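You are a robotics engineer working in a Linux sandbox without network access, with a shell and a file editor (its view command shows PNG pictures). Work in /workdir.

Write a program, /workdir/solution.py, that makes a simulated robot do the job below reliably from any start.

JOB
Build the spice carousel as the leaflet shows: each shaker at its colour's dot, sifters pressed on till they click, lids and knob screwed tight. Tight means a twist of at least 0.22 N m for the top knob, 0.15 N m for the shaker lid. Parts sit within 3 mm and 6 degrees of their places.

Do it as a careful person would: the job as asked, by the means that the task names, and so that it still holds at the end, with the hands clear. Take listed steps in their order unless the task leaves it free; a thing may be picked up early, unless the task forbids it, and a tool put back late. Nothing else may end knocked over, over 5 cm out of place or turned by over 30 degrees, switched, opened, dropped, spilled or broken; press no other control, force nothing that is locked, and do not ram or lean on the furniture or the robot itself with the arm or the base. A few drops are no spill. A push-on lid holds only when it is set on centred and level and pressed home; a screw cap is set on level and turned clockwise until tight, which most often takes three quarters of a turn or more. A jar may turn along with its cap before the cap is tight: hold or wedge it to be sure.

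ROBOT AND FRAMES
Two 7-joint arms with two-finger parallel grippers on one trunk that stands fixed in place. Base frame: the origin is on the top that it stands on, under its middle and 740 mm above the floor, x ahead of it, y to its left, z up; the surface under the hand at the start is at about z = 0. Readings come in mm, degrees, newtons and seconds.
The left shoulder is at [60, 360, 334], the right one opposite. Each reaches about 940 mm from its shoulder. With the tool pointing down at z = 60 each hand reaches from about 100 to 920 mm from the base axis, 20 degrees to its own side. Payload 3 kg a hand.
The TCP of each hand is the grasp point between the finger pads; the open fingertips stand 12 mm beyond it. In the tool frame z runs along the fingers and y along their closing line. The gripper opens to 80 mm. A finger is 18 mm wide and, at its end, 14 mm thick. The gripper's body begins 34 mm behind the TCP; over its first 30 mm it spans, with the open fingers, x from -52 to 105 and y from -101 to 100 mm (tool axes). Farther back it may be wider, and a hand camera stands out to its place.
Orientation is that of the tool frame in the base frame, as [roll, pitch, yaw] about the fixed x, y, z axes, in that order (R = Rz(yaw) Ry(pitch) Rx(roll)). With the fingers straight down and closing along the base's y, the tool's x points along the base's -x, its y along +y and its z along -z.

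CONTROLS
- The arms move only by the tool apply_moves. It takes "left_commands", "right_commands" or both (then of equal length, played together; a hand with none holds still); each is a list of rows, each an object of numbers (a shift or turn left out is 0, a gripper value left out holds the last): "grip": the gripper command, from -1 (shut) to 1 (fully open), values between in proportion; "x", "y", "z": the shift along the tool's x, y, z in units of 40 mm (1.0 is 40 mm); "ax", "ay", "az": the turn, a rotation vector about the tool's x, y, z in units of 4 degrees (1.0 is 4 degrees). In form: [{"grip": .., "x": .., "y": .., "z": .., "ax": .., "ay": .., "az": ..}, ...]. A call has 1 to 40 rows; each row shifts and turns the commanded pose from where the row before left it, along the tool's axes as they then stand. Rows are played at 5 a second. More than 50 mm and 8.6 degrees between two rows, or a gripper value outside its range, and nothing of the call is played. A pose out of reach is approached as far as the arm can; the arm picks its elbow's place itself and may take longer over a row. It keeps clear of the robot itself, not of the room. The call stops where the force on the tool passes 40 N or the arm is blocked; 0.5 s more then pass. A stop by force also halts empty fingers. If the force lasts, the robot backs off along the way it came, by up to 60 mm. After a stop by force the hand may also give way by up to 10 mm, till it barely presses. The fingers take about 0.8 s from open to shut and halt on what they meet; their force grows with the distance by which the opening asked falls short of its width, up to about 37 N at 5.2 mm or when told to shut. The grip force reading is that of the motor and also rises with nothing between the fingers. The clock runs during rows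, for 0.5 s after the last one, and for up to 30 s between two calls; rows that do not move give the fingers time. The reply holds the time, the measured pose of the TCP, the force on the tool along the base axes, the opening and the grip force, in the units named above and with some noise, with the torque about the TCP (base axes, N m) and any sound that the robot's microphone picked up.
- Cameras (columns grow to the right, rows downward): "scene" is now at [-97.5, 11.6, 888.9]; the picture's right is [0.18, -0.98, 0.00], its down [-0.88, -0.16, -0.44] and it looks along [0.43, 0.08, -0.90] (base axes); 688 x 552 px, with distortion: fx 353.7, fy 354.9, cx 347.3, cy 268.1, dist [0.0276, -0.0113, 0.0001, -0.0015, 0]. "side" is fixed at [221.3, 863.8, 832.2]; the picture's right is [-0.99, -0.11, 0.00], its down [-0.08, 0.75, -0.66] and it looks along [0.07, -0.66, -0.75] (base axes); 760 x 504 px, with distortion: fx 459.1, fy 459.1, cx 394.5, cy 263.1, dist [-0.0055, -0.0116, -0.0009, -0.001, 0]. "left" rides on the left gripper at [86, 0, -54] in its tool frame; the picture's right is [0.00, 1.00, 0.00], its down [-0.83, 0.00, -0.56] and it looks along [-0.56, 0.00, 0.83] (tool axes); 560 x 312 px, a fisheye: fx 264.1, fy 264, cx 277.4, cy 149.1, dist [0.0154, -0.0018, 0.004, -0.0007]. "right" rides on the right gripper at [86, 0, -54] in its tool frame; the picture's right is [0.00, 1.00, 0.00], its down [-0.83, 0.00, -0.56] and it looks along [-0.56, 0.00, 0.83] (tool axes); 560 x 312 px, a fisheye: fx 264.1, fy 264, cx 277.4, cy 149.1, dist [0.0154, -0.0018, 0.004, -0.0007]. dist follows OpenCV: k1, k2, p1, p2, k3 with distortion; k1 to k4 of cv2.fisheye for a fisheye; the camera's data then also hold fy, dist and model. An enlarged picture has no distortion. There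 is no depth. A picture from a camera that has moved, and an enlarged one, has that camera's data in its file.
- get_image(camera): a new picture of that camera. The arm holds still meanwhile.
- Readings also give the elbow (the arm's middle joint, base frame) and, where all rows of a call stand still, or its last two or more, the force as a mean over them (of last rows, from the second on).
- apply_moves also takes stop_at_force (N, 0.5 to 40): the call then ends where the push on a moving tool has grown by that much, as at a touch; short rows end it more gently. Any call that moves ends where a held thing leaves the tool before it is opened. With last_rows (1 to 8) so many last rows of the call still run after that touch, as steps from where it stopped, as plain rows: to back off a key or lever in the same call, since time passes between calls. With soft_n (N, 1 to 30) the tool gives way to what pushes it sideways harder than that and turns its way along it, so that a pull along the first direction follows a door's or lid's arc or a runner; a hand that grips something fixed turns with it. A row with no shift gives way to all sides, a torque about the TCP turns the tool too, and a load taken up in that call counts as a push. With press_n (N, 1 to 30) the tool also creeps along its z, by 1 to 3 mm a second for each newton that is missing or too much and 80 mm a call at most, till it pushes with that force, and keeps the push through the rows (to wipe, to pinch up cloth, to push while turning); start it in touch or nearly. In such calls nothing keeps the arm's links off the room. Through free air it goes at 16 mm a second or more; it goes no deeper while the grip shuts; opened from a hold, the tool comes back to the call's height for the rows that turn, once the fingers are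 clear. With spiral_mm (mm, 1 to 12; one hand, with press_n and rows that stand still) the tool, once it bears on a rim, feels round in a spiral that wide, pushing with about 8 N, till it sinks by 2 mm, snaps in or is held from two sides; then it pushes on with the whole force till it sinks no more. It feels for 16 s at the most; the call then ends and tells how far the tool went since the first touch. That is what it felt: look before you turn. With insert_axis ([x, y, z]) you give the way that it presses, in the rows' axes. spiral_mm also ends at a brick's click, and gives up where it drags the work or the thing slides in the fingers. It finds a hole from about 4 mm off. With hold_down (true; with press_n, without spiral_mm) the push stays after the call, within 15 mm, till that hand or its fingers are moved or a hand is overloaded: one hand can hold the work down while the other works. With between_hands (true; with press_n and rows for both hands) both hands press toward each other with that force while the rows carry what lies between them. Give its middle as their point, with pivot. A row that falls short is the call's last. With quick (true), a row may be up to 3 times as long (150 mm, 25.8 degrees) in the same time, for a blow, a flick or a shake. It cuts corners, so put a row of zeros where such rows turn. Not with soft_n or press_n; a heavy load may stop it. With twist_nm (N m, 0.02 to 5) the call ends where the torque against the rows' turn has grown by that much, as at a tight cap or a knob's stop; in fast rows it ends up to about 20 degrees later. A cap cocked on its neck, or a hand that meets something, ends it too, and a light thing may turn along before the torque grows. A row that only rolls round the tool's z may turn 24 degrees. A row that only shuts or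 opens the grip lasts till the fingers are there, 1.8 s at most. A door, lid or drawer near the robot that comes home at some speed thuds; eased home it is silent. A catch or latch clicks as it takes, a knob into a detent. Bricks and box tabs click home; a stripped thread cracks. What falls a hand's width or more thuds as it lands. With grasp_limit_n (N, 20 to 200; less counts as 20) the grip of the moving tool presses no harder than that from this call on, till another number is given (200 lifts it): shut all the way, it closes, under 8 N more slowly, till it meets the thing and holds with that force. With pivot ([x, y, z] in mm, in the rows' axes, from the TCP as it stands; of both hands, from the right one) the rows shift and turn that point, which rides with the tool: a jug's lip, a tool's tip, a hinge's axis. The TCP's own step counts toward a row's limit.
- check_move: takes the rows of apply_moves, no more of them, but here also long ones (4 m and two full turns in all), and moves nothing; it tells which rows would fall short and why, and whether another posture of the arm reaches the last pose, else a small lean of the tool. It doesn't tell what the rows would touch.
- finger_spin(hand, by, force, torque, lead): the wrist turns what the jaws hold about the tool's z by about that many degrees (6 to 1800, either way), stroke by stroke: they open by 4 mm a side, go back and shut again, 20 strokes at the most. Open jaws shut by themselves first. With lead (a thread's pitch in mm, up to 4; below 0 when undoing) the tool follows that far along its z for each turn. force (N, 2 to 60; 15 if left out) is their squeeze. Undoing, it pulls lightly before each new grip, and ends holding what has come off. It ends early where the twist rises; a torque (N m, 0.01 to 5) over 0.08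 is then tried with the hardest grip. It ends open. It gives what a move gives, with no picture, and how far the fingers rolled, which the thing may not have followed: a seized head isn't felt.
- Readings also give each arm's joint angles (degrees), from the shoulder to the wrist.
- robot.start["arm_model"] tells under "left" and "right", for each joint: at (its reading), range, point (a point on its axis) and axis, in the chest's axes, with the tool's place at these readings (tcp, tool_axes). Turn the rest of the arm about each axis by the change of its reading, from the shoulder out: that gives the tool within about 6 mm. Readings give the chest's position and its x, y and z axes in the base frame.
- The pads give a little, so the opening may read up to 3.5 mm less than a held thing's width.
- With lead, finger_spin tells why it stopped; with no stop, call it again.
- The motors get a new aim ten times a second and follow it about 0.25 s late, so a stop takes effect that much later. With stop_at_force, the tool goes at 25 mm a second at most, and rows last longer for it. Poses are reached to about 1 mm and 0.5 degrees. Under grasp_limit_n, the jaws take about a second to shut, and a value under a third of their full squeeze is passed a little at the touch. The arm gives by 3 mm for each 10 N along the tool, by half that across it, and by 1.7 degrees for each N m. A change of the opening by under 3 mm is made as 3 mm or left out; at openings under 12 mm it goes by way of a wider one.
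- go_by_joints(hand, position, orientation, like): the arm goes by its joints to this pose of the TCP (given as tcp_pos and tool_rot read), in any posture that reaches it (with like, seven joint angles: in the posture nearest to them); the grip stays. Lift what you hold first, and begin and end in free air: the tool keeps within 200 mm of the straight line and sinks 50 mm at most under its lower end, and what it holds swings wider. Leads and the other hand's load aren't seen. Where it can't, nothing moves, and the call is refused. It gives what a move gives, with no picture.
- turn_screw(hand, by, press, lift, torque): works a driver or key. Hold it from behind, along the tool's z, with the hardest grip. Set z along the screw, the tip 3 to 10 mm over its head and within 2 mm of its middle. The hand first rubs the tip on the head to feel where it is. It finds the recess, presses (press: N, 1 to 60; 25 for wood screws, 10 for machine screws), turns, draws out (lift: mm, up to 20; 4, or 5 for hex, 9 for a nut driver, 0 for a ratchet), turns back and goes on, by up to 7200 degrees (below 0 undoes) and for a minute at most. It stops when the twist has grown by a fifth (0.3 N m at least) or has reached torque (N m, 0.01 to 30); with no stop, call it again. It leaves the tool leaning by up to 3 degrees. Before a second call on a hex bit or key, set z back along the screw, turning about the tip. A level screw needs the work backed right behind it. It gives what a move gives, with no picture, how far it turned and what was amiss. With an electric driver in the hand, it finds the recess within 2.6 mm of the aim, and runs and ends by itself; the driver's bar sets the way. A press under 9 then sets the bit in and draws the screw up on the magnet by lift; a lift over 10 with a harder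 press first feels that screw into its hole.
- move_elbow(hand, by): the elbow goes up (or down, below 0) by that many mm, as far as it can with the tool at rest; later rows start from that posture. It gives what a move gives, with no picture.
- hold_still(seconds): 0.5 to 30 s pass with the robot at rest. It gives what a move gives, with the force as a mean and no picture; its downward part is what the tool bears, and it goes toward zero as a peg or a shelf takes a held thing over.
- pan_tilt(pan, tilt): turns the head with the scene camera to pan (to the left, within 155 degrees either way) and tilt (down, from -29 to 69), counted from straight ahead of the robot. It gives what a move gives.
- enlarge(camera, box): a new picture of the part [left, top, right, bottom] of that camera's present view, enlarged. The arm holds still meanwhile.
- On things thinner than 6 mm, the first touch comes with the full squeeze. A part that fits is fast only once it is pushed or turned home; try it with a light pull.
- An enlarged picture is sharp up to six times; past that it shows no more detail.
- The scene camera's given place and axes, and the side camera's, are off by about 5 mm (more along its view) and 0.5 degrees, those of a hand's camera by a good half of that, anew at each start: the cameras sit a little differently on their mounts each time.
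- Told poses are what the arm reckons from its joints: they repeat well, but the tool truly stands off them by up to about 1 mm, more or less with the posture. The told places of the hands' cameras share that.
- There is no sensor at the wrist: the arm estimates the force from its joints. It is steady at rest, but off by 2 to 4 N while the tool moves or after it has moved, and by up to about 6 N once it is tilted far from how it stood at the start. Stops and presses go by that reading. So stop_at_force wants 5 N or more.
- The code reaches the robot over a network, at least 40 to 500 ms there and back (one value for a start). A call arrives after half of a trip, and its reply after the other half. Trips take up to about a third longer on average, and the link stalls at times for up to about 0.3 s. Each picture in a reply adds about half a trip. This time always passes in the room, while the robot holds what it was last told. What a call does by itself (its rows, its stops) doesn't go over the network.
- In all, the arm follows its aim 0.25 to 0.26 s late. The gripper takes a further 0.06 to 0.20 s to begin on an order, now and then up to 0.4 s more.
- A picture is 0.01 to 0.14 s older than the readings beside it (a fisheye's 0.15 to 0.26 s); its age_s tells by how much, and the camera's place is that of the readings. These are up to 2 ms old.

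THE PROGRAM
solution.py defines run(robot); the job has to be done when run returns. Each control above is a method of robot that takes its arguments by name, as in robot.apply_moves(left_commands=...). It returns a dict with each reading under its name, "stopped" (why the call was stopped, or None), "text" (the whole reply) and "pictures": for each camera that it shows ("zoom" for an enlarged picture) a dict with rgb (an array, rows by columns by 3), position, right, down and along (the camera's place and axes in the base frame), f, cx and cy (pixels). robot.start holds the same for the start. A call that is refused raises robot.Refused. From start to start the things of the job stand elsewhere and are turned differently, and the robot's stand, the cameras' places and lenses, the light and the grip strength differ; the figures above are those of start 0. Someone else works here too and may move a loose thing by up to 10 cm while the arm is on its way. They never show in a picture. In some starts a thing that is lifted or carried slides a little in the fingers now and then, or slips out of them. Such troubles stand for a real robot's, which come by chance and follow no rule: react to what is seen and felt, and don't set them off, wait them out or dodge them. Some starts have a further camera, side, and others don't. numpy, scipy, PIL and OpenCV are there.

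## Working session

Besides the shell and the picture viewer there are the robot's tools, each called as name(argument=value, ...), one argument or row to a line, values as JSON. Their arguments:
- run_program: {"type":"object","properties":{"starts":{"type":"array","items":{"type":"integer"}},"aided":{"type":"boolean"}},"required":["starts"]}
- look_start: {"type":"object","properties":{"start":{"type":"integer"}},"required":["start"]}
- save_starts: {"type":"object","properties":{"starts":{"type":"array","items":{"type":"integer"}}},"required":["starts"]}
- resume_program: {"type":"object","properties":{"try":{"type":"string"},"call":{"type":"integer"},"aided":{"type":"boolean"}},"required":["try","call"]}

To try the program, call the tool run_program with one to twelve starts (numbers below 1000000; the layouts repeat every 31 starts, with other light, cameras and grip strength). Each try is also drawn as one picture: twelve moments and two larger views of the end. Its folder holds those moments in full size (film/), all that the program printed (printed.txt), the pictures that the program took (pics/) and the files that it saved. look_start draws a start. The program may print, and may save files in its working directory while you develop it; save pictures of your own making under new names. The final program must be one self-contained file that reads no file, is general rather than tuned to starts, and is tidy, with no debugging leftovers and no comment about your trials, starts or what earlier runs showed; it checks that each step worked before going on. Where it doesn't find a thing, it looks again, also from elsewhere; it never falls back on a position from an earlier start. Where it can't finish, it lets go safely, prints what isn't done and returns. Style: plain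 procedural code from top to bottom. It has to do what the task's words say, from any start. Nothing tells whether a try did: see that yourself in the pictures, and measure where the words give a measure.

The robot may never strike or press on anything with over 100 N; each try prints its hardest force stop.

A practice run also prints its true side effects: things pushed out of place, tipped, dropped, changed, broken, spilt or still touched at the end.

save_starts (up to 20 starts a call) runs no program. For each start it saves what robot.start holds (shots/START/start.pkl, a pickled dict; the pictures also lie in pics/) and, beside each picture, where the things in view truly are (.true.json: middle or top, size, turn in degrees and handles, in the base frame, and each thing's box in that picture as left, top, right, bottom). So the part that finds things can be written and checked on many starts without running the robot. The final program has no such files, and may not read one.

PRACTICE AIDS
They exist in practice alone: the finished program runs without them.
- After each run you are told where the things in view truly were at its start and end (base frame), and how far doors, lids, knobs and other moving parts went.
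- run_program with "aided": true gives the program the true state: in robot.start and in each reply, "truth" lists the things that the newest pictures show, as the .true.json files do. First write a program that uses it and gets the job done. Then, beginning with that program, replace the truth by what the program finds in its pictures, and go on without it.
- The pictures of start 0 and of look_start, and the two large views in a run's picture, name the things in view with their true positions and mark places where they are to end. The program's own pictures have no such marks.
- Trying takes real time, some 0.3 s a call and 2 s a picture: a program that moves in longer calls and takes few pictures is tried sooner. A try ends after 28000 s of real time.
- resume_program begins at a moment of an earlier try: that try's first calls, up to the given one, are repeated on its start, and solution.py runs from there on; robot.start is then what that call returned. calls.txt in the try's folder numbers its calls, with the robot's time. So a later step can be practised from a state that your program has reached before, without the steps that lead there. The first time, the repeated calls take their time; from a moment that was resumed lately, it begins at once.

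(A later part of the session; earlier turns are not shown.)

```bash
cd /workdir && cat src/p3_robot.py src/p4_find.py
```

```text
# ---------------------------------------------------------------- talking to the robot

def call(control, **arguments):
    reply = getattr(bot['robot'], control)(**arguments)
    bot.update(reply)
    bot['heard'] += ''.join(line for line in reply['text'].splitlines() if line.startswith('heard'))
    return reply


def tool(hand):
    return pose_of(bot[hand + '_tcp_pos'], bot[hand + '_tool_rot'])


def gap_of(hand):
    return bot[hand + '_finger_gap']


def push_of(hand):
    """The force with which the tool bears down."""
    return bot[hand + '_wrist_force'][2]


def joints_of(hand):
    return np.array(bot[hand + '_joint angles'])


def set_up(robot):
    for store in (bot, hands, things, room, trunk):
        store.clear()
    bot.update(robot.start, robot=robot, heard='', head_error=np.eye(4), site=None, barred=[], last_seen=np.zeros(3))
    base, chest = np.eye(4), np.array(bot['chest position'], float)
    trunk.extend([solid(base, (0, 0, 0), (0, 0, 48), 49), solid(base, (-45, -26, 48), (45, 26, 88)),
                  solid(base, (-110, -26, 88), (75, 26, 110)),
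                  solid(shift(8, 0, 110) @ turn(y=-9), (0, 0, 0), (0, 0, 520), 18)])
    for hand in HANDS:
        model = bot['arm_model'][hand]
        flange = shift(*(chest + model['tcp']))
        flange[:3, :3] = Rotation.from_matrix(np.transpose(model['tool_axes'])).as_matrix()
        hands[hand] = dict(at=np.array(model['at']), limits=np.array(model['range']), flange=flange,
                           points=chest + model['point'], axes=unit(np.array(model['axis'])),
                           shoulder=chest + model['point'][0], lens=robot.start['pictures'][hand],
                           mount=np.zeros(6), aim=tool(hand), load=None)
        hands[hand]['parked'] = arm_solids(hand, posture(hand, hand_pose(*PARK[hand]))[0])
        pillar = shift(*hands[hand]['shoulder'][:2]) @ shift(-5)
        trunk.extend([solid(pillar, (0, 0, 0), (0, 0, 140), 114), solid(pillar, (0, 0, 140), (0, 0, 400), 95)])


def forward(hand, joints):
    """The tool's pose at these joint angles, and a point and the axis of each joint."""
    arm = hands[hand]
    turns = Rotation.from_rotvec(arm['axes'] * (joints - arm['at'])[:, None], degrees=True).as_matrix()
    pose, points, axes = np.eye(4), np.zeros((7, 3)), np.zeros((7, 3))
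    for index in range(7):
        points[index] = carry(pose, arm['points'][index])
        axes[index] = pose[:3, :3] @ arm['axes'][index]
        pose[:3, :3] = pose[:3, :3] @ turns[index]
        pose[:3, 3] = points[index] - pose[:3, :3] @ arm['points'][index]
    return pose @ arm['flange'], points, axes


def posture(hand, pose, near=None):
    """Joint angles for a pose with the elbow up, and the degrees left to the nearest joint limit."""
    arm = hands[hand]
    if near is None:
        swing = bearing(pose[:3, 3] - arm['shoulder'])
        roll = np.sign(arm['axes'][6, 2]) * wrap(heading_of(pose) - swing - 180)
        near = [np.sign(arm['axes'][0, 2]) * swing, 10, 0, 120, 0, 50, roll]
    joints, free = np.array(near, float), [0, 1, 3, 4, 5, 6]
    for _ in range(30):
        now, points, axes = forward(hand, joints)
        error = np.r_[pose[:3, 3] - now[:3, 3], 300 * cv2.Rodrigues(pose[:3, :3] @ now[:3, :3].T)[0].ravel()]
        if length(error) < 0.5:
            middle = arm['limits'][6].mean()
            joints[6] = middle + wrap(joints[6] - middle)
            spare = np.minimum(joints - arm['limits'][:, 0], arm['limits'][:, 1] - joints)
            return joints, min(spare.min(), (joints[3] - 40) / 2)
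        slopes = np.r_[np.cross(axes, now[:3, 3] - points).T, 300 * axes.T][:, free]
        step = np.degrees(np.linalg.solve(slopes.T @ slopes + 100 * np.eye(6), slopes.T @ error))
        joints[free] += step * min(1, 25 / np.abs(step).max())
    return joints, -90.0


def arm_solids(hand, joints):
    pose, points, axes = forward(hand, joints)
    links = [(points[1] - 80 * axes[1], points[1] + 80 * axes[1], 95), (points[1], points[2], 85),
             (points[3] - 60 * axes[3], points[3] + 60 * axes[3], 80), (points[3], points[4], 75),
             (points[4], carry(pose, [0, 0, -200]), 70), (carry(pose, [0, 0, -150]), carry(pose, [0, 0, -40]), 110)]
    solids = []
    for start, end, radius in links:
        way = end - start
        along = shift(*start) @ turn(z=bearing(way)) @ turn(y=bearing([way[2], length(way[:2])]))
        solids.append(solid(along, (0, 0, -55), (0, 0, length(way) + 55), radius))
    return solids


def blend(start, goal, share):
    pose = start @ turn(*share * rotation_vector(inverse(start) @ goal))
    pose[:3, 3] += share * (goal[:3, 3] - start[:3, 3])
    return pose


def rows_through(start, poses, stride):
    rows = []
    for goal in poses:
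        step = inverse(start) @ goal
        count = int(max(length(step[:3, 3]) / stride, length(rotation_vector(step)) / 8.3)) + 1
        stations = [blend(start, goal, index / count) for index in range(count + 1)]
        for before, after in zip(stations, stations[1:]):
            step = inverse(before) @ after
            values = np.r_[step[:3, 3] / 40, rotation_vector(step) / 4]
            rows.append(dict(zip(('x', 'y', 'z', 'ax', 'ay', 'az'), values.tolist())))
        start = goal
    return rows


def note_aim(hand, meant):
    """Keeps track of the pose from which the next rows will start."""
    now = tool(hand)
    off = inverse(meant) @ now
    settled = length(off[:3, 3]) < 0.9 and length(rotation_vector(off)) < 0.3 and not bot['stopped']
    hands[hand]['aim'] = blend(meant, now, 0.35) if settled else now


def move(hand, poses, gap=None, stride=48, rest=0, **options):
    """Leads the tool through the poses and rests for some rows; tells why it stopped, or None."""
    start = hands[hand]['aim']
    rows = rows_through(start, poses, stride) + [{'z': 0.0} for _ in range(rest)]
    if gap is not None:
        rows = rows or [{}]
        rows[0]['grip'] = float(np.clip(gap / 40 - 1, -1, 1))
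    for first in range(0, len(rows), 40):
        if 'out of reach' in call('apply_moves', **{hand + '_commands': rows[first:first + 40]}, **options)['text']:
            bot['stopped'] = 'out of reach'
            bot['barred'].append((hand, tool(hand)))
        if bot['stopped']:
            break
    note_aim(hand, poses[-1] if poses else start)
    return bot['stopped']


def picture_from(shot, camera, solids):
    return dict(rgb=shot['rgb'], camera=camera, f=shot['f'], centre=np.array([shot['cx'], shot['cy']]),
                field=edge_field(shot['rgb']), hand=solids)


def told_camera(shot):
    camera = shift(*shot['position'])
    camera[:3, :3] = Rotation.from_matrix(np.c_[shot['right'], shot['down'], shot['along']]).as_matrix()
    return camera


def mounted_camera(pose, told, mount):
    """A hand camera's true pose, from the tool's pose, the told axes and the mount's error."""
    axes = inverse(pose) @ told
    axes[:3, 3] = 0
    return pose @ shift(*(CAMERA_PLACE + mount[:3])) @ turn(*mount[3:]) @ axes


def snap(hand, point, radius):
    """An enlarged picture from a hand's camera of what lies within the radius of a point."""
    pose, lens = tool(hand), hands[hand]['lens']
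    seen = carry(inverse(pose @ pose_of(CAMERA_PLACE, CAMERA_TURN)), point)
    size = np.array(lens['rgb'].shape[1::-1])
    middle = [lens['cx'], lens['cy']] + lens['f'] * np.arctan2(length(seen[:2]), seen[2]) * unit(seen[:2])
    half = np.clip(lens['f'] * np.arcsin(min(radius / length(seen), 0.95)), 46, size[0] / 2)
    low = np.clip(middle - half, 0, np.maximum(size - 2 * half, 0))
    box = np.r_[low, np.minimum(low + 2 * half, size)].astype(int).tolist()
    shot = call('enlarge', camera=hand, box=box)['pictures']['zoom']
    told = told_camera(shot)
    picture = picture_from(shot, mounted_camera(pose, told, hands[hand]['mount']), hand_solids(pose, gap_of(hand)))
    return dict(picture, tool=pose, told=told)


def scene_snap(point, radius):
    """An enlarged picture from the head of what lies within the radius of a point."""
    lens = bot['robot'].start['pictures']['scene']
    seen = carry(inverse(told_camera(lens)), point)
    size = np.array(lens['rgb'].shape[1::-1])
    middle = [lens['cx'], lens['cy']] + lens['f'] * seen[:2] / seen[2]
    half = np.minimum(lens['f'] * radius / seen[2] * size / size[1], size / 2)
    low = np.clip(middle - half, 0, size - 2 * half)
    shot = call('enlarge', camera='scene', box=np.r_[low, low + 2 * half].astype(int).tolist())['pictures']['zoom']
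    return picture_from(shot, bot['head_error'] @ told_camera(shot), [])


# ---------------------------------------------------------------- finding things

def plan_view(picture, height, step=1.0):
    """The picture redrawn on a level plane: colours, what is in view, and each cell's place."""
    x, y = np.meshgrid(np.arange(*TABLE_X, 20.0), np.arange(*TABLE_Y, 20.0), indexing='ij')
    shown = inside(picture, project(picture, np.dstack([x, y, 0 * x + height])))
    if not shown.any():
        shown[0, 0] = True
    x, y = np.meshgrid(np.arange(x[shown].min() - 20, x[shown].max() + 20, step),
                       np.arange(y[shown].min() - 20, y[shown].max() + 20, step), indexing='ij')
    places = np.dstack([x, y, 0 * x + height])
    pixels = project(picture, places).astype(np.float32)
    scale = picture['f'] / max(picture['camera'][2, 3] - height, 50)
    smooth = cv2.GaussianBlur(picture['rgb'], (0, 0), max(0.3, 0.35 * scale * step))
    colours = cv2.remap(smooth, pixels, None, cv2.INTER_LINEAR, borderMode=cv2.BORDER_REPLICATE)
    return colours, inside(picture, pixels), places


def round_edges(view, radius):
    """Places in a plan view round which an edge runs at this radius."""
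    field, shown, places = view
    span = np.arange(-int(radius + 4), int(radius + 4) + 1)
    offsets = np.dstack(np.meshgrid(span, span)).astype(np.float32)
    band = np.exp(-((length(offsets) - radius) / (1 + radius / 70)) ** 2 / 2)
    kernel = doubled(unit(offsets)) * (band / band.sum())[..., None]
    worth = sum(cv2.filter2D(field[..., part] * shown, -1, kernel[..., part], borderType=cv2.BORDER_CONSTANT)
                for part in (0, 1))
    peaks = (worth == cv2.dilate(worth, np.ones((15, 15)))) & (worth > 0.27)
    return places[peaks][np.argsort(-worth[peaks])[:12]]


def colours_at(picture, points):
    pixels = project(picture, points)
    return sample(picture['rgb'], pixels)[inside(picture, pixels)].astype(float) + 2


def colour_round(picture, pose, radius, height):
    """The median colour on a circle round a part's axis."""
    colours = colours_at(picture, carry(pose, outline(0, radius, 36)[0] + [0, 0, height]))
    return np.median(colours, 0) if len(colours) else np.ones(3)


def tint(colours):
    """Red against green and green against blue, as logarithms."""
    return -np.diff(np.log(colours), axis=-1)


def table_colour(picture):
    """The commonest colour on the bluish side of what lies where the table is."""
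    colours, shown, _ = plan_view(picture, 0, 6.0)
    colours = colours[shown].astype(float) + 2
    colours = colours[colours.max(1) > 35]
    if len(colours) < 20:
        return np.full(3, 128.0)
    warmth = tint(colours).sum(1)
    return np.median(colours[warmth <= np.percentile(warmth, 25)], 0)


def like_table(colours, table):
    brightness = np.log(colours.mean(-1) / table.mean())
    return (length(tint(colours) - tint(table)) < 0.1) & (brightness > -1.0) & (brightness < 0.45)


def bare_share(picture, pose, radius, table):
    """The share of a circle on the table that shows the table's colour."""
    colours = colours_at(picture, carry(pose, outline(0, radius, 36)[0]))
    return like_table(colours, table).mean() if len(colours) else 0.0


def looks_like(picture, circles, pose, table):
    """Whether the circles have their colours. What is black has no warmth to go by, unless it mirrors the light."""
    for radius, height, (darkest, brightest), (coldest, warmest) in circles:
        colour = colour_round(picture, pose, radius, height)
        brightness, warmth = colour.mean() / table.mean(), np.sum(tint(colour) - tint(table))
        if not (darkest < brightness < brightest and (coldest < warmth < warmest or darkest == 0 and brightness < 0.5)):
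            return False
    return True


def spice_of(colour, known):
    """The spice with this colour, or None if none is near it."""
    name = min(known, key=lambda name: length(colour - known[name]))
    return name if length(colour - known[name]) < 0.25 else None


def read_label(picture, pose, screens):
    """The spice of a shaker, by the label that faces the camera; None if that is hidden."""
    face = pose @ turn(z=90 * round(bearing(carry(inverse(pose), picture['camera'][:3, 3])) / 90))
    bands, white = (carry(face, list(itertools.product([22], range(-12, 13), heights)))
                    for heights in ((33, 35, 51.5, 53.5), (39.5, 40.5, 46.5, 47.5)))
    if not visible(picture, np.vstack([bands, white]), screens + picture['hand']).all():
        return None
    return spice_of(np.median(colours_at(picture, bands), 0) / np.percentile(colours_at(picture, white), 75, 0), BANDS)


def read_dots(picture, pose, screens):
    """For each spice, the number of the rack's pocket with its dot; None if one is not clear."""
    dots = [pose @ turn(z=72 * pocket) @ shift(DOT_RADIUS, 0, 30) for pocket in range(5)]
    if not visible(picture, np.array([dot[:3, 3] for dot in dots]), screens + picture['hand']).all():
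        return None
    names = [spice_of(colour_round(picture, dot, 3, 0) / colour_round(picture, dot, 8.3, 0), DOTS) for dot in dots]
    return {name: pocket for pocket, name in enumerate(names)} if set(names) == set(DOTS) else None


def covered(picture, solids, margin=0.0):
    """A mask of the pixels in which the solids show."""
    mask = np.zeros(picture['rgb'].shape[:2], np.uint8)
    round_about = outline(0, 1, 24)[0]
    for into, half, radius in solids:
        rim = (radius + margin) * round_about + np.sign(round_about) * half
        corners = carry(inverse(into), np.vstack([rim + [0, 0, half[2]], rim - [0, 0, half[2]]]))
        corners = corners[carry(inverse(picture['camera']), corners)[:, 2] > 15]
        if len(corners):
            cv2.fillConvexPoly(mask, cv2.convexHull(project(picture, corners).astype(np.int32)), 1)
    return mask


def solids_of(some):
    return [piece for thing in some for piece in part_solids(thing['kind'], thing['pose'])]


def top_of(kind, pose):
    return carry(pose, [0, 0, RIMS[kind][0][1]])


def scan(picture, screens):
    """The parts that stand on the table in a picture, where no screen hides it."""
    table, hidden, found = table_colour(picture), covered(picture, screens), []
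    for kind, circles in LOOKS.items():
        if kind not in due():
            continue
        radius, height = RIMS[kind][0]
        colours, shown, places = plan_view(picture, height)
        for place in round_edges((levelled(edge_field(colours)), shown, places), radius):
            guess, others = shift(*place[:2]), solids_of(found)
            if (sample(hidden, project(picture, guess[:3, 3])) or not looks_like(picture, circles[:2], guess, table)
                    or bare_share(picture, guess, 1.15 * RADIUS[kind] + 10, table) < 0.25
                    or distance(guess[:3, 3] + [0, 0, 5], others) < RADIUS[kind] - 6
                    or not visible(picture, place[None], others)[0]):
                continue
            pose, worth = match_part(picture, kind, guess, 22 if kind == 'lid' else 4, SYMMETRY[kind] / 2, others)
            rim = carry(pose, outline(0, min(1.25 * radius, 35), 12)[0] + [0, 0, height])
            if (worth > (0.69 if kind == 'lid' else 0.5) and inside(picture, project(picture, rim)).all()
                    and looks_like(picture, circles[2:], pose, table)):
                found.append(dict(kind=kind, pose=pose, blur=length(place - picture['camera'][:3, 3]) / worth))
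    return found


def strange_patches(picture, hidden):
    """(weights, place) for each patch of a part's size that is neither hidden nor the table.

    What may be a mere shadow weighs little.
    """
    colours, table = cv2.GaussianBlur(picture['rgb'], (0, 0), 1.2) + 2.0, table_colour(picture)
    hue, brightness = length(tint(colours) - tint(table)), colours.mean(-1) / table.mean()
    labels, count = ndimage.label(ndimage.binary_opening(((hue > 0.1) | (brightness < 0.4)) & ~hidden, iterations=5))
    camera, patches = picture['camera'], []
    for label in range(1, count + 1):
        weights = (labels == label) * np.where((hue < 0.4) & (brightness < 0.55), 0.25, 1)
        middle = np.array(ndimage.center_of_mass(weights)[::-1])
        way = camera[:3, :3] @ np.r_[(middle - picture['centre']) / picture['f'], 1]
        depth = (20 - camera[2, 3]) / way[2]
        area = (depth / picture['f']) ** 2
        if 450 < area * np.count_nonzero(weights) and area * weights.sum() < 8000 and inside(picture, middle, 25):
            patches.append((weights, camera[:3, 3] + depth * way))
    return patches


def scan_fallen(picture, kinds, screens):
    """The parts of these kinds that lie on their sides in a picture, where no screen hides it."""
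    def overlap(kind, pose):
        shape = (covered(picture, part_solids(kind, pose)) > 0) & ~hidden
        return np.count_nonzero(patch[shape]) / (shape.sum() + patch[~shape].sum() + 1)

    hidden, found = covered(picture, screens, 3) > 0, []
    for patch, place in strange_patches(picture, hidden) if kinds else ():
        fits = []
        for kind in kinds:
            guesses = [lying_pose(kind, place, angle) for angle in range(0, 360, 8)]
            for guess in sorted(guesses, key=lambda guess: -overlap(kind, guess))[:16]:
                pose, worth = match_part(picture, kind, guess, 14, 0, screens)
                fits.append((worth * overlap(kind, pose), kind, pose))
        worth, kind, pose = max(fits, key=lambda fit: fit[0])
        if worth > 0.46:
            found.append(dict(kind=kind, pose=pose, blur=length(place - picture['camera'][:3, 3]) / worth))
    return found


def loose(kind=None):
    return [thing for thing in things if not thing['fitted'] and kind in (None, thing['kind'])]


def fitted(kind=None):
    return [thing for thing in things if thing['fitted'] and kind in (None, thing['kind'])]


def base_part():
    """The fitted part by which the carousel is best seen."""
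    return (fitted('rack') or fitted('foot'))[0]


def due():
    """The kinds of parts that are still to be fitted, in the leaflet's order."""
    return [kind for kind in ('foot', *FIT) if len(fitted(kind)) < COUNT[kind]]


def forget(thing):
    things[:] = [other for other in things if other is not thing]


def lose_sight_of(thing):
    bot['last_seen'] = place_of(thing) * [1, 1, 0]
    forget(thing)


def place_of(thing):
    """Where a thing stands or, if it has fallen over, where its middle lies."""
    return middle_of(thing['kind'], thing['pose']) if has_fallen(thing['pose']) else thing['pose'][:3, 3]


def apart(point, other):
    """The level distance between points."""
    return length((np.asarray(point) - other)[..., :2])


def missing(known):
    """The kinds of which the known things hold too few."""
    return [kind for kind in COUNT if sum(thing['kind'] == kind for thing in known) < COUNT[kind]]


def fallen():
    return [thing for thing in loose() if has_fallen(thing['pose'])]


def note_found(new):
    """Puts a thing in the list, in the stead of those that it overlaps unless they were seen better."""
    (x, y, _), limits = place_of(new), bot['table']
    rivals = [old for old in loose()
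              if apart(place_of(old), place_of(new)) < 0.75 * (RADIUS[old['kind']] + RADIUS[new['kind']])]
    if (x < limits['back'] and limits['right'] < y < limits['left']
            and all(new['blur'] < 1.5 * old['blur'] for old in rivals)):
        for old in rivals:
            forget(old)
        things.append(dict(new, fitted=False, seen=bot['time_s']))


def take_in(picture):
    """Brings the list of loose things up to date with a picture."""
    table = table_colour(picture)
    for old in loose():
        radius, height = RIMS[old['kind']][0]
        if (inside(picture, project(picture, top_of(old['kind'], old['pose'])), 12)
                and bare_share(picture, old['pose'] @ shift(z=height), 0.6 * radius, table) > 0.75):
            lose_sight_of(old)
    screens = room + trunk + picture['hand']
    for new in scan(picture, screens + solids_of(fitted())):
        note_found(new)
    standing = [thing for thing in things if not has_fallen(thing['pose'])]
    kinds = [kind for kind in missing(standing) if kind in LYING_GRIP and bot['site'] is not None]
    for new in scan_fallen(picture, kinds, screens + solids_of(standing)):
        note_found(new)


def find_leaflet(picture):
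    """The pose of the bright sheet that leans at the back of the table."""
    def border(inset):
        up, across = np.linspace(10, 250, 16), np.linspace(inset - 210, 210 - inset, 24)
        return np.vstack([np.c_[0 * across + inset, across], np.c_[up, 0 * up + across[0]],
                          np.c_[up, 0 * up + across[-1]]]) @ np.eye(3)[:2]

    light = np.log(cv2.GaussianBlur(picture['rgb'].min(2).astype(np.float32), (0, 0), 1) + 20)
    slides = np.array(list(itertools.product(range(400, 700, 6), range(-300, 600, 6), [10])), float)
    best = (-9, None)
    for yaw in range(-12, 13, 2):
        pose = turn(z=yaw) @ turn(y=-LEAFLET_SLOPE)
        inner, outer = (sample(light, project(picture, carry(pose, border(inset)) + slides[:, None]))
                        for inset in (6, -6))
        worth = np.clip(inner - outer, -0.4, 0.4).mean(1)
        if worth.max() > best[0]:
            best = (worth.max(), shift(*slides[worth.argmax()]) @ pose)
    return best[1]


def map_room(picture):
    """Notes the bare table, and the walls and the leaflet as obstacles."""
    colours, shown, places = plan_view(picture, 0, 5.0)
    bare = ndimage.binary_opening(like_table(colours + 2.0, table_colour(picture)) & shown, iterations=3)
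    back = places[bare.sum(1) > 30, 0, 0].max()
    right, left = places[0, bare.sum(0) > 30, 1][[0, -1]]
    bot['table'] = dict(back=back, right=right, left=left, places=places[::4, ::4].reshape(-1, 3),
                        bare=5 * ndimage.distance_transform_edt(bare)[::4, ::4].ravel())
    room[:] = [solid(np.eye(4), (back, -1500, 0), (back + 100, 1500, 1200)),
               solid(np.eye(4), (-500, right - 140, 0), (1000, right - 40, 1200)),
               solid(find_leaflet(picture), (-4, -214, -130), (300, 214, 3))]


def map_clutter(picture, parts):
    """Notes as an obstacle whatever stands along the back wall and is none of the parts."""
    colours, shown, places = plan_view(picture, 0, 5.0)
    table, eye, known = bot['table'], picture['camera'][:3, 3], solids_of(parts) + room[2:] + trunk
    strange = (shown & ~like_table(colours + 2.0, table_colour(picture)) & (places[..., 0] < table['back'] - 10)
               & (places[..., 1] > table['right'] + 15) & (places[..., 1] < table['left'] - 15)
               & (sample(covered(picture, known, 10), project(picture, places)) == 0))
    labels, count = ndimage.label(ndimage.binary_opening(strange, iterations=5))
    for patch in (places[labels == label] for label in range(1, count + 1)):
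        low, high = patch.min(0), patch.max(0)
        if high[0] > table['back'] - 60:
            room.append(solid(np.eye(4), low, high + [0, 0, eye[2] * (high[0] - low[0]) / (high[0] - eye[0])], 4))
```

```bash
cd /workdir && cat src/p5_plan.py
```

```text
# ---------------------------------------------------------------- planning

@functools.cache
def hand_points(gap):
    """Points all over the hand, in the tool frame."""
    pieces = []
    for low, high in hand_boxes(gap):
        steps = [np.linspace(start, end, int(abs(end - start) / 13) + 2) for start, end in zip(low, high)]
        grid = np.stack(np.meshgrid(*steps), -1).reshape(-1, 3)
        pieces.append(grid[np.any(np.isclose(grid, low) | np.isclose(grid, high), 1)])
    return np.vstack(pieces)


@functools.cache
def part_points(kind):
    """Points on a part's sides and underside, in its own frame."""
    pieces = []
    for half, radius, bottom, top in BODY[kind]:
        rim = outline(half, radius, int(radius / 2) + 6)[0]
        pieces += [rim + [0, 0, height] for height in np.linspace(bottom, top, int((top - bottom) / 15) + 2)]
        pieces += [rim * share + [0, 0, bottom] for share in np.arange(0, 1, 14 / (half + radius))]
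    return np.vstack(pieces)


def other_hand(hand):
    return HANDS[hand == 'left']


def obstacles(near, *ignored):
    """The room and the things round a point, or all things if that is None."""
    around = [thing for thing in things if not any(thing is other for other in ignored)
              and (near is None or apart(place_of(thing), near) < 230 + RADIUS[thing['kind']])]
    return solids_of(around) + room


def clearance(hand, joints, points, solids):
    """The least room that the forearm and these points of the tool have in a posture.

    The robot keeps its distance from itself, so the room to its trunk and other arm counts for less.
    """
    pose, bones, _ = forward(hand, joints)
    arm = np.vstack([np.linspace(bones[3], bones[4], 6), carry(pose, [0, 0, -215])])
    spots, radii = np.vstack([arm, carry(pose, points)]), np.r_[np.full(7, 62), np.zeros(len(points))]
    own = np.min(distance(spots, trunk + hands[other_hand(hand)]['parked']) - radii)
    return min(np.min(distance(spots, solids) - radii), own, max(2 + own / 8, own - 35), arm[:, 2].min() - 62,
               carry(pose, points[points[:, 2] < -30])[:, 2].min())


def is_barred(hand, pose):
    """Whether the hand has just failed to get to a pose like this one."""
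    return any(hand == other and length(pose[:3, 3] - barred[:3, 3]) < 45
               and abs(wrap(heading_of(pose) - heading_of(barred))) < 40 for other, barred in bot['barred'])


def ease(hand, poses, points, solids, floor=0.0):
    """The least room that the arm and these points of the tool have in the poses.

    A joint near its limit counts as little room. The search ends once it is under the floor.
    """
    joints, least = None, 40.0
    for pose in poses:
        joints, spare = posture(hand, pose, joints)
        least = min(least, -1 if is_barred(hand, pose) else 2.5 * (spare - 2))
        if least > floor:
            least = min(least, clearance(hand, joints, points, solids))
        if least <= floor:
            break
    return least


def hands_for(point):
    """The hands that may reach a point, the better placed one first."""
    def awkwardness(hand):
        return abs(apart(point, hands[hand]['shoulder']) - 540) - 110 * (bot.get('working') == hand)

    return sorted((hand for hand in HANDS if apart(point, hands[hand]['shoulder']) < 940), key=awkwardness)


def width_in(kind, grip):
    """How wide a part is between the fingers: as wide as it is high, if they hold it by its ends."""
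    return HEIGHT[kind] if abs(grip[1, 2]) > 0.7 else GRIP[kind][1]


def opening(kind, grip=np.eye(4)):
    return width_in(kind, grip) + 13


def level_of(pose):
    """The height of what a part rests on; the table's, unless it plainly stands higher."""
    return pose[2, 3] * (pose[2, 3] > 10 and not has_fallen(pose))


def standing_holds(kind, pose, lean):
    """Tool poses round a part: the fingertips' lowest corner stays above the table and short of its middle."""
    slant = np.radians(abs(lean))
    below, ahead = 12 * np.cos(slant) + 9.5 * np.sin(slant), 12 * np.sin(slant) - 9.5 * np.cos(slant)
    height = level_of(pose) + max(GRIP[kind][0], below + 1.3 + SHOULDER * (kind == 'shaker'))
    short = np.sign(lean) * max(ahead + 2, 0)
    return [hand_pose([*pose[:2, 3], height] + short * towards(heading), heading, lean)
            for heading in bearing(pose[:3, 0]) + np.arange(0, 360, 10)]


def lying_holds(kind, pose, lean):
    """Tool poses for a part on its side: across it near its top, leaning away from its body, or by its ends."""
    axis, holds = pose[:3, 2], []
    for quarter, roll in itertools.product(range(4), (0, -10, 10, -20, 20)):
        point = carry(pose, [0, 0, HEIGHT[kind] / 2 if quarter % 2 else LYING_GRIP[kind]])
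        hold = nudged(hand_pose(point, bearing(axis) + 90 * quarter, lean), point, np.r_[0, 0, 0, roll * axis])
        gap = opening(kind, inverse(hold) @ pose)
        rise = max(1.3 - carry(hold, hand_points(gap))[:, 2].min(), 0)
        if gap <= 80 and rise < 6 and hold[:3, 2] @ axis < 0.05:
            holds.append(shift(z=rise) @ hold)
    return holds


def grasps(hand, thing, lean):
    """(ease, tool pose) for taking a thing with this lean, the best first."""
    kind, solids, ways = thing['kind'], obstacles(place_of(thing), thing), []
    swing = bearing(place_of(thing) - hands[hand]['shoulder'])
    for pose in (lying_holds if has_fallen(thing['pose']) else standing_holds)(kind, thing['pose'], lean):
        grip = inverse(pose) @ thing['pose']
        points = hand_points(opening(kind, grip))
        worth = ease(hand, [pose], points, solids)
        if worth > 0:
            loaded, out = np.vstack([points, carry(grip, part_points(kind))]), pose @ shift(z=-70)
            worth = min(worth, ease(hand, [pose @ shift(z=-30), out, shift(z=50) @ out], loaded, solids))
        if worth > 0:
            ways.append((min(worth, 14) - abs(wrap(heading_of(pose) - swing - 180)) / 300 - abs(pose[2, 1]), pose))
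    return sorted(ways, key=lambda way: -way[0])


def seat_on(mate, kind, pocket=None):
    """The place of a part of this kind on the fitted part that bears it."""
    offset = shift(z=FIT[kind]['seat'])
    if pocket is not None:
        offset = turn(z=72 * pocket) @ shift(POCKET_RADIUS) @ offset
    return dict(FIT[kind], mate=mate, offset=offset, attitude=np.eye(4))


def spot_at(point):
    """A place on the table, in the form of a seat."""
    return dict(mate=None, offset=shift(*point[:2]), attitude=np.eye(4), meets=0, rests=0, leans=ANY_LEAN)


def seat_pose(seat):
    return seat['mate']['pose'] @ seat['offset'] if seat['mate'] else seat['offset']


def over_seat(grip, seat, angle, height):
    """The tool's pose with the part this high over the seat, turned by the angle."""
    return shift(z=height) @ seat_pose(seat) @ turn(z=angle) @ seat['attitude'] @ inverse(grip)


def lowest_pose(kind, grip, seat, angle):
    """The tool's pose with the part on the seat, or as near to that as the rod allows."""
    pose = over_seat(grip, seat, angle, 0)
    if seat['mate'] and kind in ('ring', 'rack'):
        pose[2, 3] = LOWEST_OVER_ROD
    return pose


def hover_height(seat):
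    """How far above its seat a part is held for the last look."""
    return max(seat['meets'] + 40, 128 - seat_pose(seat)[2, 3])


def blind_heading(hand, point):
    """The heading over a point that lies beyond both ends of the wrist's roll."""
    arm = hands[hand]
    return bearing(point - arm['shoulder']) + np.sign(arm['axes'][6, 2]) * arm['limits'][6].mean()


def hooking(grip, seat, angle):
    """Tool poses that slip a sifter over a mouth: tilted, it catches behind the rim, and is then levelled."""
    height = seat['meets'] - 3.2
    level = over_seat(grip, seat, angle, height)
    side = towards(heading_of(level))
    rim = carry(seat_pose(seat), [0, 0, height]) + 15 * side
    steps = [(3.5, 6, 12)] * 2 + [(3.5, 0, 12)] * 2 + [(-3, 0, slant) for slant in (12, 12, 12, 10, 8, 6, 4, 2, 0, 0)]
    return [nudged(level, rim, np.r_[out * side + [0, 0, up], slant * np.cross([0, 0, 1], side)])
            for out, up, slant in steps + [(0, -1, 0)]]


def placing_ease(hand, thing, grip, seat, angle):
    """The room that a hand has for setting a part on a seat, turned by the angle.

    For a part that is laid down, the room for then standing it up counts too.
    """
    kind, goal = thing['kind'], seat_pose(seat)[:3, 3]
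    beneath = [part for part in fitted() if seat['mate'] and apart(place_of(part), goal) < 10]
    points, lowest = hand_points(opening(kind, grip)), lowest_pose(kind, grip, seat, angle)
    solids, worth = obstacles(goal, thing, *beneath), 14
    if carry(lowest, points)[:, 2].min() < 0:
        return 0
    if has_fallen(lowest @ grip):
        hold = lying_holds(kind, lowest @ grip, RIGHTING[0])[0]
        worth = min(worth, ease(hand, [hold, hold @ shift(z=-70)], hand_points(opening(kind)), solids))
    if not seat['mate']:
        points = np.vstack([points, carry(grip, part_points(kind))])
    poses = [lowest, shift(z=30) @ lowest, over_seat(grip, seat, angle, hover_height(seat))]
    if seat['mate'] and kind == 'sifter':
        poses.append(hooking(grip, seat, angle)[4])
    return min(ease(hand, poses, points, solids), worth)


def best_placing(hand, thing, grip, seat):
    """(ease, angle, free turn from there) of the best way to set a held part on a seat."""
    kind, goal = thing['kind'], seat_pose(seat)
    angles = np.arange(0, -360, -90 if seat['mate'] and kind == 'shaker' else -10)
    eases, ways = [placing_ease(hand, thing, grip, seat, angle) for angle in angles], []
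    for index, angle in enumerate(angles):
        worth, stroke = eases[index], 0
        if 'pitch' in seat:
            while stroke < seat['stroke'] and eases[(index + stroke // 10 + 1) % 36] > 3:
                stroke += 10
            worth = (min(worth, 3) + 7 * stroke / seat['stroke']) * (stroke >= 30 and worth > 3)
        if kind == 'rack' and worth > 8:
            worth += abs(wrap(bearing(goal[:3, 0]) + angle - blind_heading('right', goal[:3, 3]), 72)) / 2
        ways.append((worth, angle, stroke))
    return max(ways)


def plan_carry(thing, seats):
    """(hand, grasp, seat) by which a thing best gets to one of the seats, or None."""
    best = (1.5, None)
    for lean in seats[0]['leans'] if seats else ():
        for hand in hands_for(place_of(thing)):
            ways = grasps(hand, thing, lean)[:12 if thing['kind'] == 'shaker' or has_fallen(thing['pose']) else 1]
            for seat, (worth, grasp) in itertools.product(seats, ways):
                if worth > best[0]:
                    worth = min(worth, best_placing(hand, thing, inverse(grasp) @ thing['pose'], seat)[0])
                if worth > best[0]:
                    best = (worth, (hand, grasp, seat))
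                if best[0] > 7.5:
                    return best[1]
    return best[1]


def next_hand(thing, seats):
    """The hand that is to take a thing up later: the nearer one, unless that has no room at any of the seats."""
    near = 'left' if place_of(thing)[1] > 60 else 'right'
    eases = (best_placing(near, thing, inverse(hold) @ thing['pose'], seat)[0] for seat in seats
             for lean in seat['leans'] for hold in standing_holds(thing['kind'], thing['pose'], lean)[:9:3])
    return near if not seats or any(worth > 1.5 for worth in eases) else other_hand(near)


def berth(kind):
    """How far from the carousel's axis a loose part has to stand."""
    return RADIUS[kind] + (RADIUS['foot'] + 20 if kind in ('ring', 'rack') else RADIUS['rack'] + 32)


def is_in_the_way(thing):
    """Whether a loose part stands where the carousel is to be, or would be hemmed in by it."""
    spare = apart(place_of(thing), bot['site']) - berth(thing['kind'])
    if spare < -4 or spare > 120 or thing['kind'] in ('ring', 'rack'):
        return spare < -4
    room.append(solid(shift(*bot['site']), (0, 0, 0), (0, 0, 125), RADIUS['rack']))
    free = any(worth > 6 for lean in ANY_LEAN for hand in hands_for(place_of(thing))
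               for worth, _ in grasps(hand, thing, lean))
    room.pop()
    return not free


def free_spots(thing, hand, shunned=None):
    """Places where a thing can be put down out of the way and taken up again by this hand with ease.

    None is near the shunned thing. They come as a list for standing the thing there and, if it has
    fallen over, a second for laying it there.
    """
    kind, places = thing['kind'], bot['table']['places']
    fixed = distance(places + [0, 0, 100], room + trunk) - RADIUS[kind]
    space = distance(places + [0, 0, 5], obstacles(None, thing) + trunk) - RADIUS[kind]
    lacks = [abs(apart(places, hands[hand]['shoulder']) - 520) - 110, 70 - space, (130 - fixed) / 2, 190 - places[:, 0]]
    cost = apart(places, place_of(thing)) + 4 * np.maximum(lacks, 0).sum(0)
    fit = (bot['table']['bare'] > RADIUS[kind]) & (space > 25) & (apart(places, place_of(thing)) > 50)
    for _, barred in bot['barred']:
        fit &= apart(places, barred[:3, 3]) > RADIUS[kind] + 30
    if shunned and shunned is not thing:
        fit &= apart(places, place_of(shunned)) > ELBOW_ROOM + RADIUS[kind] + 15
    if kind != 'foot':
        fit &= apart(places, bot['site']) > berth(kind) + 15
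    spots = []
    while fit.any() and len(spots) < 12:
        spot = places[np.where(fit, cost, np.inf).argmin()]
        fit &= apart(places, spot) > 90
        if kind == 'foot' or not is_in_the_way(dict(thing, pose=shift(*spot))):
            spots.append(spot_at(spot))
    if not has_fallen(thing['pose']):
        return [spots]
    lying = shift(*-place_of(thing)[:2]) @ thing['pose']
    return [[dict(spot, leans=RIGHTING) for spot in spots], [dict(spot, attitude=lying) for spot in spots]]


def choose_site(foot):
    """Where to build: in reach of both hands, clear of the room, with the fewest things to move."""
    places = np.vstack([place_of(foot), bot['table']['places']])
    left, right = (apart(places, hands[hand]['shoulder']) for hand in HANDS)
    space = distance(places + [0, 0, 130], room + trunk)
    lack = np.max([370 - left, left - 620, 460 - right, right - 650, 320 - places[:, 0], 195 - space, 0 * left], 0)
    cost = lack / 5 + (apart(places, place_of(foot)) > 0) + abs(right - 560) / 300
    for thing in loose():
        if thing is not foot:
            cost += apart(places, place_of(thing)) < berth(thing['kind'])
    return places[cost.argmin()] * [1, 1, 0]


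def polar(hand, pose):
    """A tool pose as reach and swing from the shoulder, height, roll and lean."""
    way = pose[:3, 3] - hands[hand]['shoulder']
    roll = wrap(heading_of(pose) - bearing(way) - 180)
    joint = np.sign(hands[hand]['axes'][6, 2]) * posture(hand, pose)[0][6]
    return np.array([length(way[:2]), bearing(way), pose[2, 3], joint + wrap(roll - joint), lean_of(pose)])


def route(hand, goal, gap):
    """A way to the goal, clear of all that is known: the pose to rise to, and those to swing through."""
    start, load = hands[hand]['aim'], hands[hand]['load']
    points = hand_points(round(gap))
    if load:
        points = np.vstack([points, carry(load['grip'], part_points(load['thing']['kind']))])
    solids = obstacles(None, load and load['thing'])
    ends = np.array([polar(hand, start), polar(hand, goal)])
    safe = HEIGHT['foot'] + 22 + max(pose[2, 3] - carry(pose, points)[:, 2].min() for pose in (start, goal))
    enough = min(20, *(ease(hand, [pose], points, solids, -50) - 1.5 for pose in (start, goal)))
    best = (min(enough, 1), None)
    for rise, bulge in itertools.product((0, 50, -35, -70, 125, 220), (0, -60, 60, -130, 130, -240)):
        high = ends.copy()
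        high[:, 2] = np.maximum(ends[:, 2], safe + rise)
        hops, stations = max(int(abs(ends[1, 1] - ends[0, 1]) / 60) + 1, 3 if bulge else 1), []
        for share in np.linspace(0, 1, hops + 1)[1:]:
            reach, swing, height, roll, lean = high[0] + share * (high[1] - high[0])
            spot = hands[hand]['shoulder'] + (reach + bulge * np.sin(np.pi * share)) * towards(swing)
            stations.append(hand_pose([*spot[:2], height], swing + 180 + roll, lean))
        top, stations[-1] = (shift(z=up) @ pose for up, pose in zip(high[:, 2] - ends[:, 2], (start, goal)))
        upright_ways = [shift(z=up) @ pose for pose, height in zip((start, goal), high[:, 2] - ends[:, 2])
                        for up in np.arange(35, height, 35)]
        worth = ease(hand, upright_ways + stations, points, solids, best[0])
        postures = [posture(hand, top, joints_of(hand))[0]] + [posture(hand, pose)[0] for pose in stations]
        for before, after in zip(postures, postures[1:]):
            for joints in np.linspace(before, after, int(np.max(abs(after - before) / [4, 4, 4, 4, 8, 8, 10])) + 2):
                if worth > best[0]:
                    worth = min(worth, clearance(hand, joints, points, solids))
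        if worth > best[0]:
            best = (worth, (top, stations))
        if worth >= enough:
            break
    if best[1] is None:
        raise Setback('no clear way for the %s hand' % hand)
    return best[1]


def view_pose(point, aside=0, only=None, leans=(-25, -8, -42, 10)):
    """A hand and a pose of it from which its camera looks down on a point of the table."""
    point, solids = np.array([*point[:2], 25.0]), obstacles(None)
    for least, lean, hand in itertools.product((25, 5), leans, only or hands_for(point)):
        for extra in (0, 30, -30, 60, -60, 90, -90, 135, -135, 180):
            heading = bearing(point - hands[hand]['shoulder']) + 180 + aside + extra
            eye = point + 330 * unit(towards(heading) * np.tan(np.radians(lean + 28)) + [0, 0, 1])
            pose = hand_pose(eye - carry(hand_pose((0, 0, 0), heading, lean), CAMERA_PLACE), heading, lean)
            sight = distance(np.linspace(point, eye, 24), room + trunk + hands[other_hand(hand)]['parked'])
            if sight.min() > min(sight[0], 25) / 3 and ease(hand, [pose], hand_points(60), solids, least) > least:
                return hand, pose
    return None, None
```

```bash
cd /workdir && cat src/p6_look.py
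```

```text
# ---------------------------------------------------------------- going about and looking

def has_lost(hand):
    load = hands[hand]['load']
    return load and gap_of(hand) < width_in(load['thing']['kind'], load['grip']) - 5


def check_load(hand):
    if has_lost(hand):
        raise Setback('the %s has slipped out of the fingers' % hands[hand]['load']['thing']['kind'])


def go(hand, poses, gap=None, **options):
    """A move through free air. Downwards it is slow, and ends at a touch."""
    if poses and poses[-1][2, 3] < hands[hand]['aim'][2, 3] - 3:
        options.update(stop_at_force=12)
    move(hand, poses, gap, **options)
    check_load(hand)
    if poses and (bot['stopped'] or length(tool(hand)[:3, 3] - poses[-1][:3, 3]) > 7):
        bot['barred'].append((hand, poses[-1]))
        raise Setback('the %s hand has not got where it should' % hand)


def settle_at(hand, pose):
    """Corrects what a long move has left of an error."""
    for _ in range(3):
        if length(tool(hand)[:3, 3] - pose[:3, 3]) > 0.7:
            go(hand, [pose], rest=2)


def swing_to(hand, pose, halvings=2):
    """Goes to a pose by the joints, which keeps the elbow where the plans reckon with it.

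    Where the robot refuses that, the way is halved.
    """
    joints = posture(hand, pose)[0]
    angles = Rotation.from_matrix(pose[:3, :3]).as_euler('xyz', degrees=True)
    try:
        call('go_by_joints', hand=hand, position=pose[:3, 3].tolist(), orientation=angles.tolist(), like=joints.tolist())
        note_aim(hand, pose)
    except bot['robot'].Refused:
        if not halvings:
            raise Setback('the %s arm finds no way' % hand) from None
        for station in (forward(hand, (joints_of(hand) + joints) / 2)[0], pose):
            swing_to(hand, station, halvings - 1)
    check_load(hand)
    if bot['stopped']:
        raise Setback('the %s hand was %s' % (hand, bot['stopped']))


def cross_to(hand, goal, gap):
    """Takes a hand up, across and down to a pose. An elbow that has swung far out is first brought back."""
    if abs(joints_of(hand)[2]) > 55:
        swing_to(hand, shift(z=70) @ tool(hand))
    top, stations = route(hand, goal, max(gap or 0, gap_of(hand)))
    stride = 36 if hands[hand]['load'] else 48
    if top[2, 3] > hands[hand]['aim'][2, 3] + 3:
        go(hand, [top], stride=stride)
    for station in stations:
        swing_to(hand, station)
    go(hand, [goal], gap, stride=stride, rest=2)


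def park(hand):
    goal = hand_pose(*PARK[hand])
    if length(tool(hand)[:3, 3] - goal[:3, 3]) > 15:
        if not room:
            go(hand, [shift(z=goal[2, 3] - tool(hand)[2, 3]) @ tool(hand)])
        cross_to(hand, goal, 80)


def travel(hand, goal, gap=None):
    """Takes a hand to a pose in free air, with the other one out of the way."""
    park(other_hand(hand))
    bot['working'] = hand
    step = inverse(hands[hand]['aim']) @ goal
    try:
        if length(step[:2, 3]) < 20 and length(rotation_vector(step)) < 8:
            go(hand, [goal], gap, stride=36, rest=2)
        else:
            cross_to(hand, goal, gap)
    except Setback:
        if not has_lost(hand):
            bot['barred'].append((hand, goal))
        raise
    if length(tool(hand)[:3, 3] - goal[:3, 3]) > 2:
        settle_at(hand, goal)


def look_round(point, aside=0, only=None):
    """Looks at the table round a point with a hand's camera."""
    hand, pose = view_pose(point, aside, only)
    if hand:
        travel(hand, pose, 80)
        take_in(snap(hand, [*point[:2], 25], 175))


def park_both():
    for hand in HANDS:
        park(hand)


def look_from_head():
    park_both()
    for x, y in itertools.product((190, 520), (-380, -50, 280, 610)):
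        take_in(scene_snap((x, y, 0), 230))


def search(found, hints):
    """Looks at the hinted places and then all over the table, from two sides, till found() holds."""
    table = bot['table']
    grid = [np.array([x, y, 0]) for x in np.linspace(130, table['back'] - 140, 3)
            for y in np.linspace(table['right'] + 110, table['left'] - 130, 6)]
    grid.sort(key=lambda place: apart(hints, place).min())
    for aside in (0, 100):
        for index, place in enumerate(list(hints) + grid):
            if found():
                return
            if index == len(hints) + 2:
                look_from_head()
            if not found():
                look_round(place, aside)
    if not found():
        raise Setback('a part is nowhere to be seen')


def confirm(thing, only=None):
    """Looks at a loose thing from near by. Gives it as it now stands, or None if it is not there."""
    for aside in (0, 100):
        began = bot['time_s']
        look_round(place_of(thing), aside, only)
        same = [other for other in loose(thing['kind'])
                if other['seen'] > began and apart(place_of(other), place_of(thing)) < 30]
        if same:
            return min(same, key=lambda other: apart(place_of(other), place_of(thing)))
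        if not any(other is thing for other in things):
            return None
    lose_sight_of(thing)
    return None


def screens_round(hand, thing, some):
    """What may hide a thing from a hand's camera: the room, the hand's load and these things."""
    load = hands[hand]['load']
    screens = solids_of(other for other in some if other is not thing and other is not (load and load['thing'])
                        and apart(place_of(other), place_of(thing)) < 200)
    if load:
        screens += part_solids(load['thing']['kind'], tool(hand) @ load['grip'])
    return screens + room[2:] + trunk


def locate(hand, thing, reach, swing=0):
    """A close look at an upright thing near its known pose: its pose and how well that agrees."""
    kind = thing['kind']
    bot['picture'] = snap(hand, carry(thing['pose'], [0, 0, 0.7 * RIMS[kind][0][1]]),
                          1.15 * max(RADIUS[kind], 0.55 * RIMS[kind][0][1]) + reach)
    if thing['fitted']:
        screens = screens_round(hand, thing, loose()), solids_of(part for part in fitted() if part is not thing)
    else:
        screens = screens_round(hand, thing, things), ()
    return match_part(bot['picture'], kind, thing['pose'], reach, swing, *screens)


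def viewpoints(point, **options):
    """Takes a hand to one side of a point after the other, and yields the hand each time."""
    for aside in (0, 70, -70, 140):
        hand, pose = view_pose(point, aside, **options)
        if hand:
            travel(hand, pose, 80)
            yield hand


def name_spice(shaker):
    """Reads a shaker's label from the side; None if that cannot be done where it stands."""
    for hand in viewpoints(place_of(shaker), leans=(10, 0, -8)):
        pose, worth = locate(hand, shaker, 10, 6)
        spice = worth > 0.5 and read_label(bot['picture'], pose, screens_round(hand, shaker, things))
        if spice:
            return spice
    return None


def views_round(hand, mark):
    """Poses from which a hand's camera sees a part from several sides and distances."""
    arm, top = hands[hand], top_of(mark['kind'], mark['pose'])
    middle = bearing(top - arm['shoulder']) + 180 + np.sign(arm['axes'][6, 2]) * arm['limits'][6].mean() / 2
    solids, views = obstacles(None), []
    for roll, lean, height, aside in ((60, 0, 150, 20), (60, -15, 70, -20), (10, -15, 150, 0), (0, 0, 70, 20),
                                      (-50, -15, 100, -20), (-100, 0, 70, 0), (-100, -15, 150, -30)):
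        poses = [hand_pose(top + [0, 0, height + extra] + aside * towards(middle + roll + 90), middle + roll, lean)
                 for extra in (0, 40, 80)]
        views += [pose for pose in poses if ease(hand, [pose], hand_points(80), solids, 15) > 15][:1]
    return views


def calibrate(hand):
    """Finds how the hand's camera sits on its mount, from several views of one part."""
    marks = sorted((thing for thing in loose() if thing['kind'] in ('ring', 'sifter', 'lid', 'knob')),
                   key=lambda thing: abs(apart(place_of(thing), hands[hand]['shoulder']) - 500)
                   + 60 * (thing['kind'] in ('lid', 'knob')) + 90 * (7 - len(views_round(hand, thing))))
    mark = marks and confirm(marks[bot['attempt'] % len(marks)], [hand])
    if not mark:
        raise Setback('no part to check the camera on')
    top, views = top_of(mark['kind'], mark['pose']) * [0, 0, 1], []
    for pose in views_round(hand, mark):
        travel(hand, pose)
        seen, worth = locate(hand, mark, 8)
        if worth > 0.55:
            views.append((bot['picture'], carry(inverse(bot['picture']['camera']), seen[:3, 3] + top)))
            mark['pose'] = shift(*place_of(mark)[:2], seen[2, 3])

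    def misfit(values):
        errors = [values[:3] / 3, values[3:6] / 0.5, values[8:] / 0.3]
        for picture, seen in views:
            error = carry(inverse(mounted_camera(picture['tool'], picture['told'], values[:6])), values[6:] + top) - seen
            depth = error @ unit(seen)
            errors += [(error - depth * unit(seen)) / 0.25, [depth]]
        return np.concatenate(errors)

    fit = least_squares(misfit, np.r_[np.zeros(6), place_of(mark)])
    if len(views) < 5 or np.abs(fit.fun).max() > 4:
        raise Setback('the views of the %s do not agree' % mark['kind'])
    hands[hand]['mount'] = fit.x[:6]
    look_round(place_of(mark), 0, [hand])


def correct_head(overview, from_head):
    """Finds the head camera's error from parts that the hands have seen too, and takes it out."""
    eye = overview['camera'][:3, 3]
    pairs = [(top_of(old['kind'], old['pose']), top_of(new['kind'], new['pose']))
             for old in from_head for new in loose(old['kind'])
             if new['seen'] > old['seen'] and apart(place_of(old), place_of(new)) < 28]

    def error_of(values):
        return shift(*(eye + values[:3])) @ turn(*values[3:]) @ shift(*-eye)

    def corrected(point, error):
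        origin, end = carry(error, eye), carry(error, point)
        return origin + (end - origin) * (point[2] - origin[2]) / (end[2] - origin[2])

    def misfit(values):
        errors = [(corrected(old, error_of(values)) - new)[:2] / 1.5 for old, new in pairs]
        return np.concatenate([values[:3] / 6, values[3:] / 0.5] + errors)

    bot['head_error'] = error_of(least_squares(misfit, np.zeros(6), loss='soft_l1').x)
    for old in from_head:
        top = top_of(old['kind'], old['pose'])
        old['pose'] = shift(*(corrected(top, bot['head_error']) - top)) @ old['pose']
    overview['camera'] = bot['head_error'] @ overview['camera']
    map_room(overview)


def find_all():
    """Looks for the parts that the robot itself hides from its head."""
    eye = np.array(bot['robot'].start['pictures']['scene']['position'])
    hints = [np.array([110.0, 0, 0])]
    for hand in HANDS:
        shoulder = hands[hand]['shoulder']
        hints.append(shoulder * [1, 1, 0] + 230 * towards(bearing(shoulder - eye) / 2))
    search(lambda: not missing(things), hints)


def survey():
    """Maps the room and the parts, and finds the cameras' errors. Tells whether that worked."""
    if not persist(park_both):
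        return False
    overview = scene_snap((450, 130, 0), 640)
    map_room(overview)
    look_from_head()
    from_head = list(things)
    if not all(persist(calibrate, hand) for hand in HANDS):
        return False
    correct_head(overview, from_head)
    if not persist(find_all):
        return False
    map_clutter(overview, from_head + things)
    return True
```

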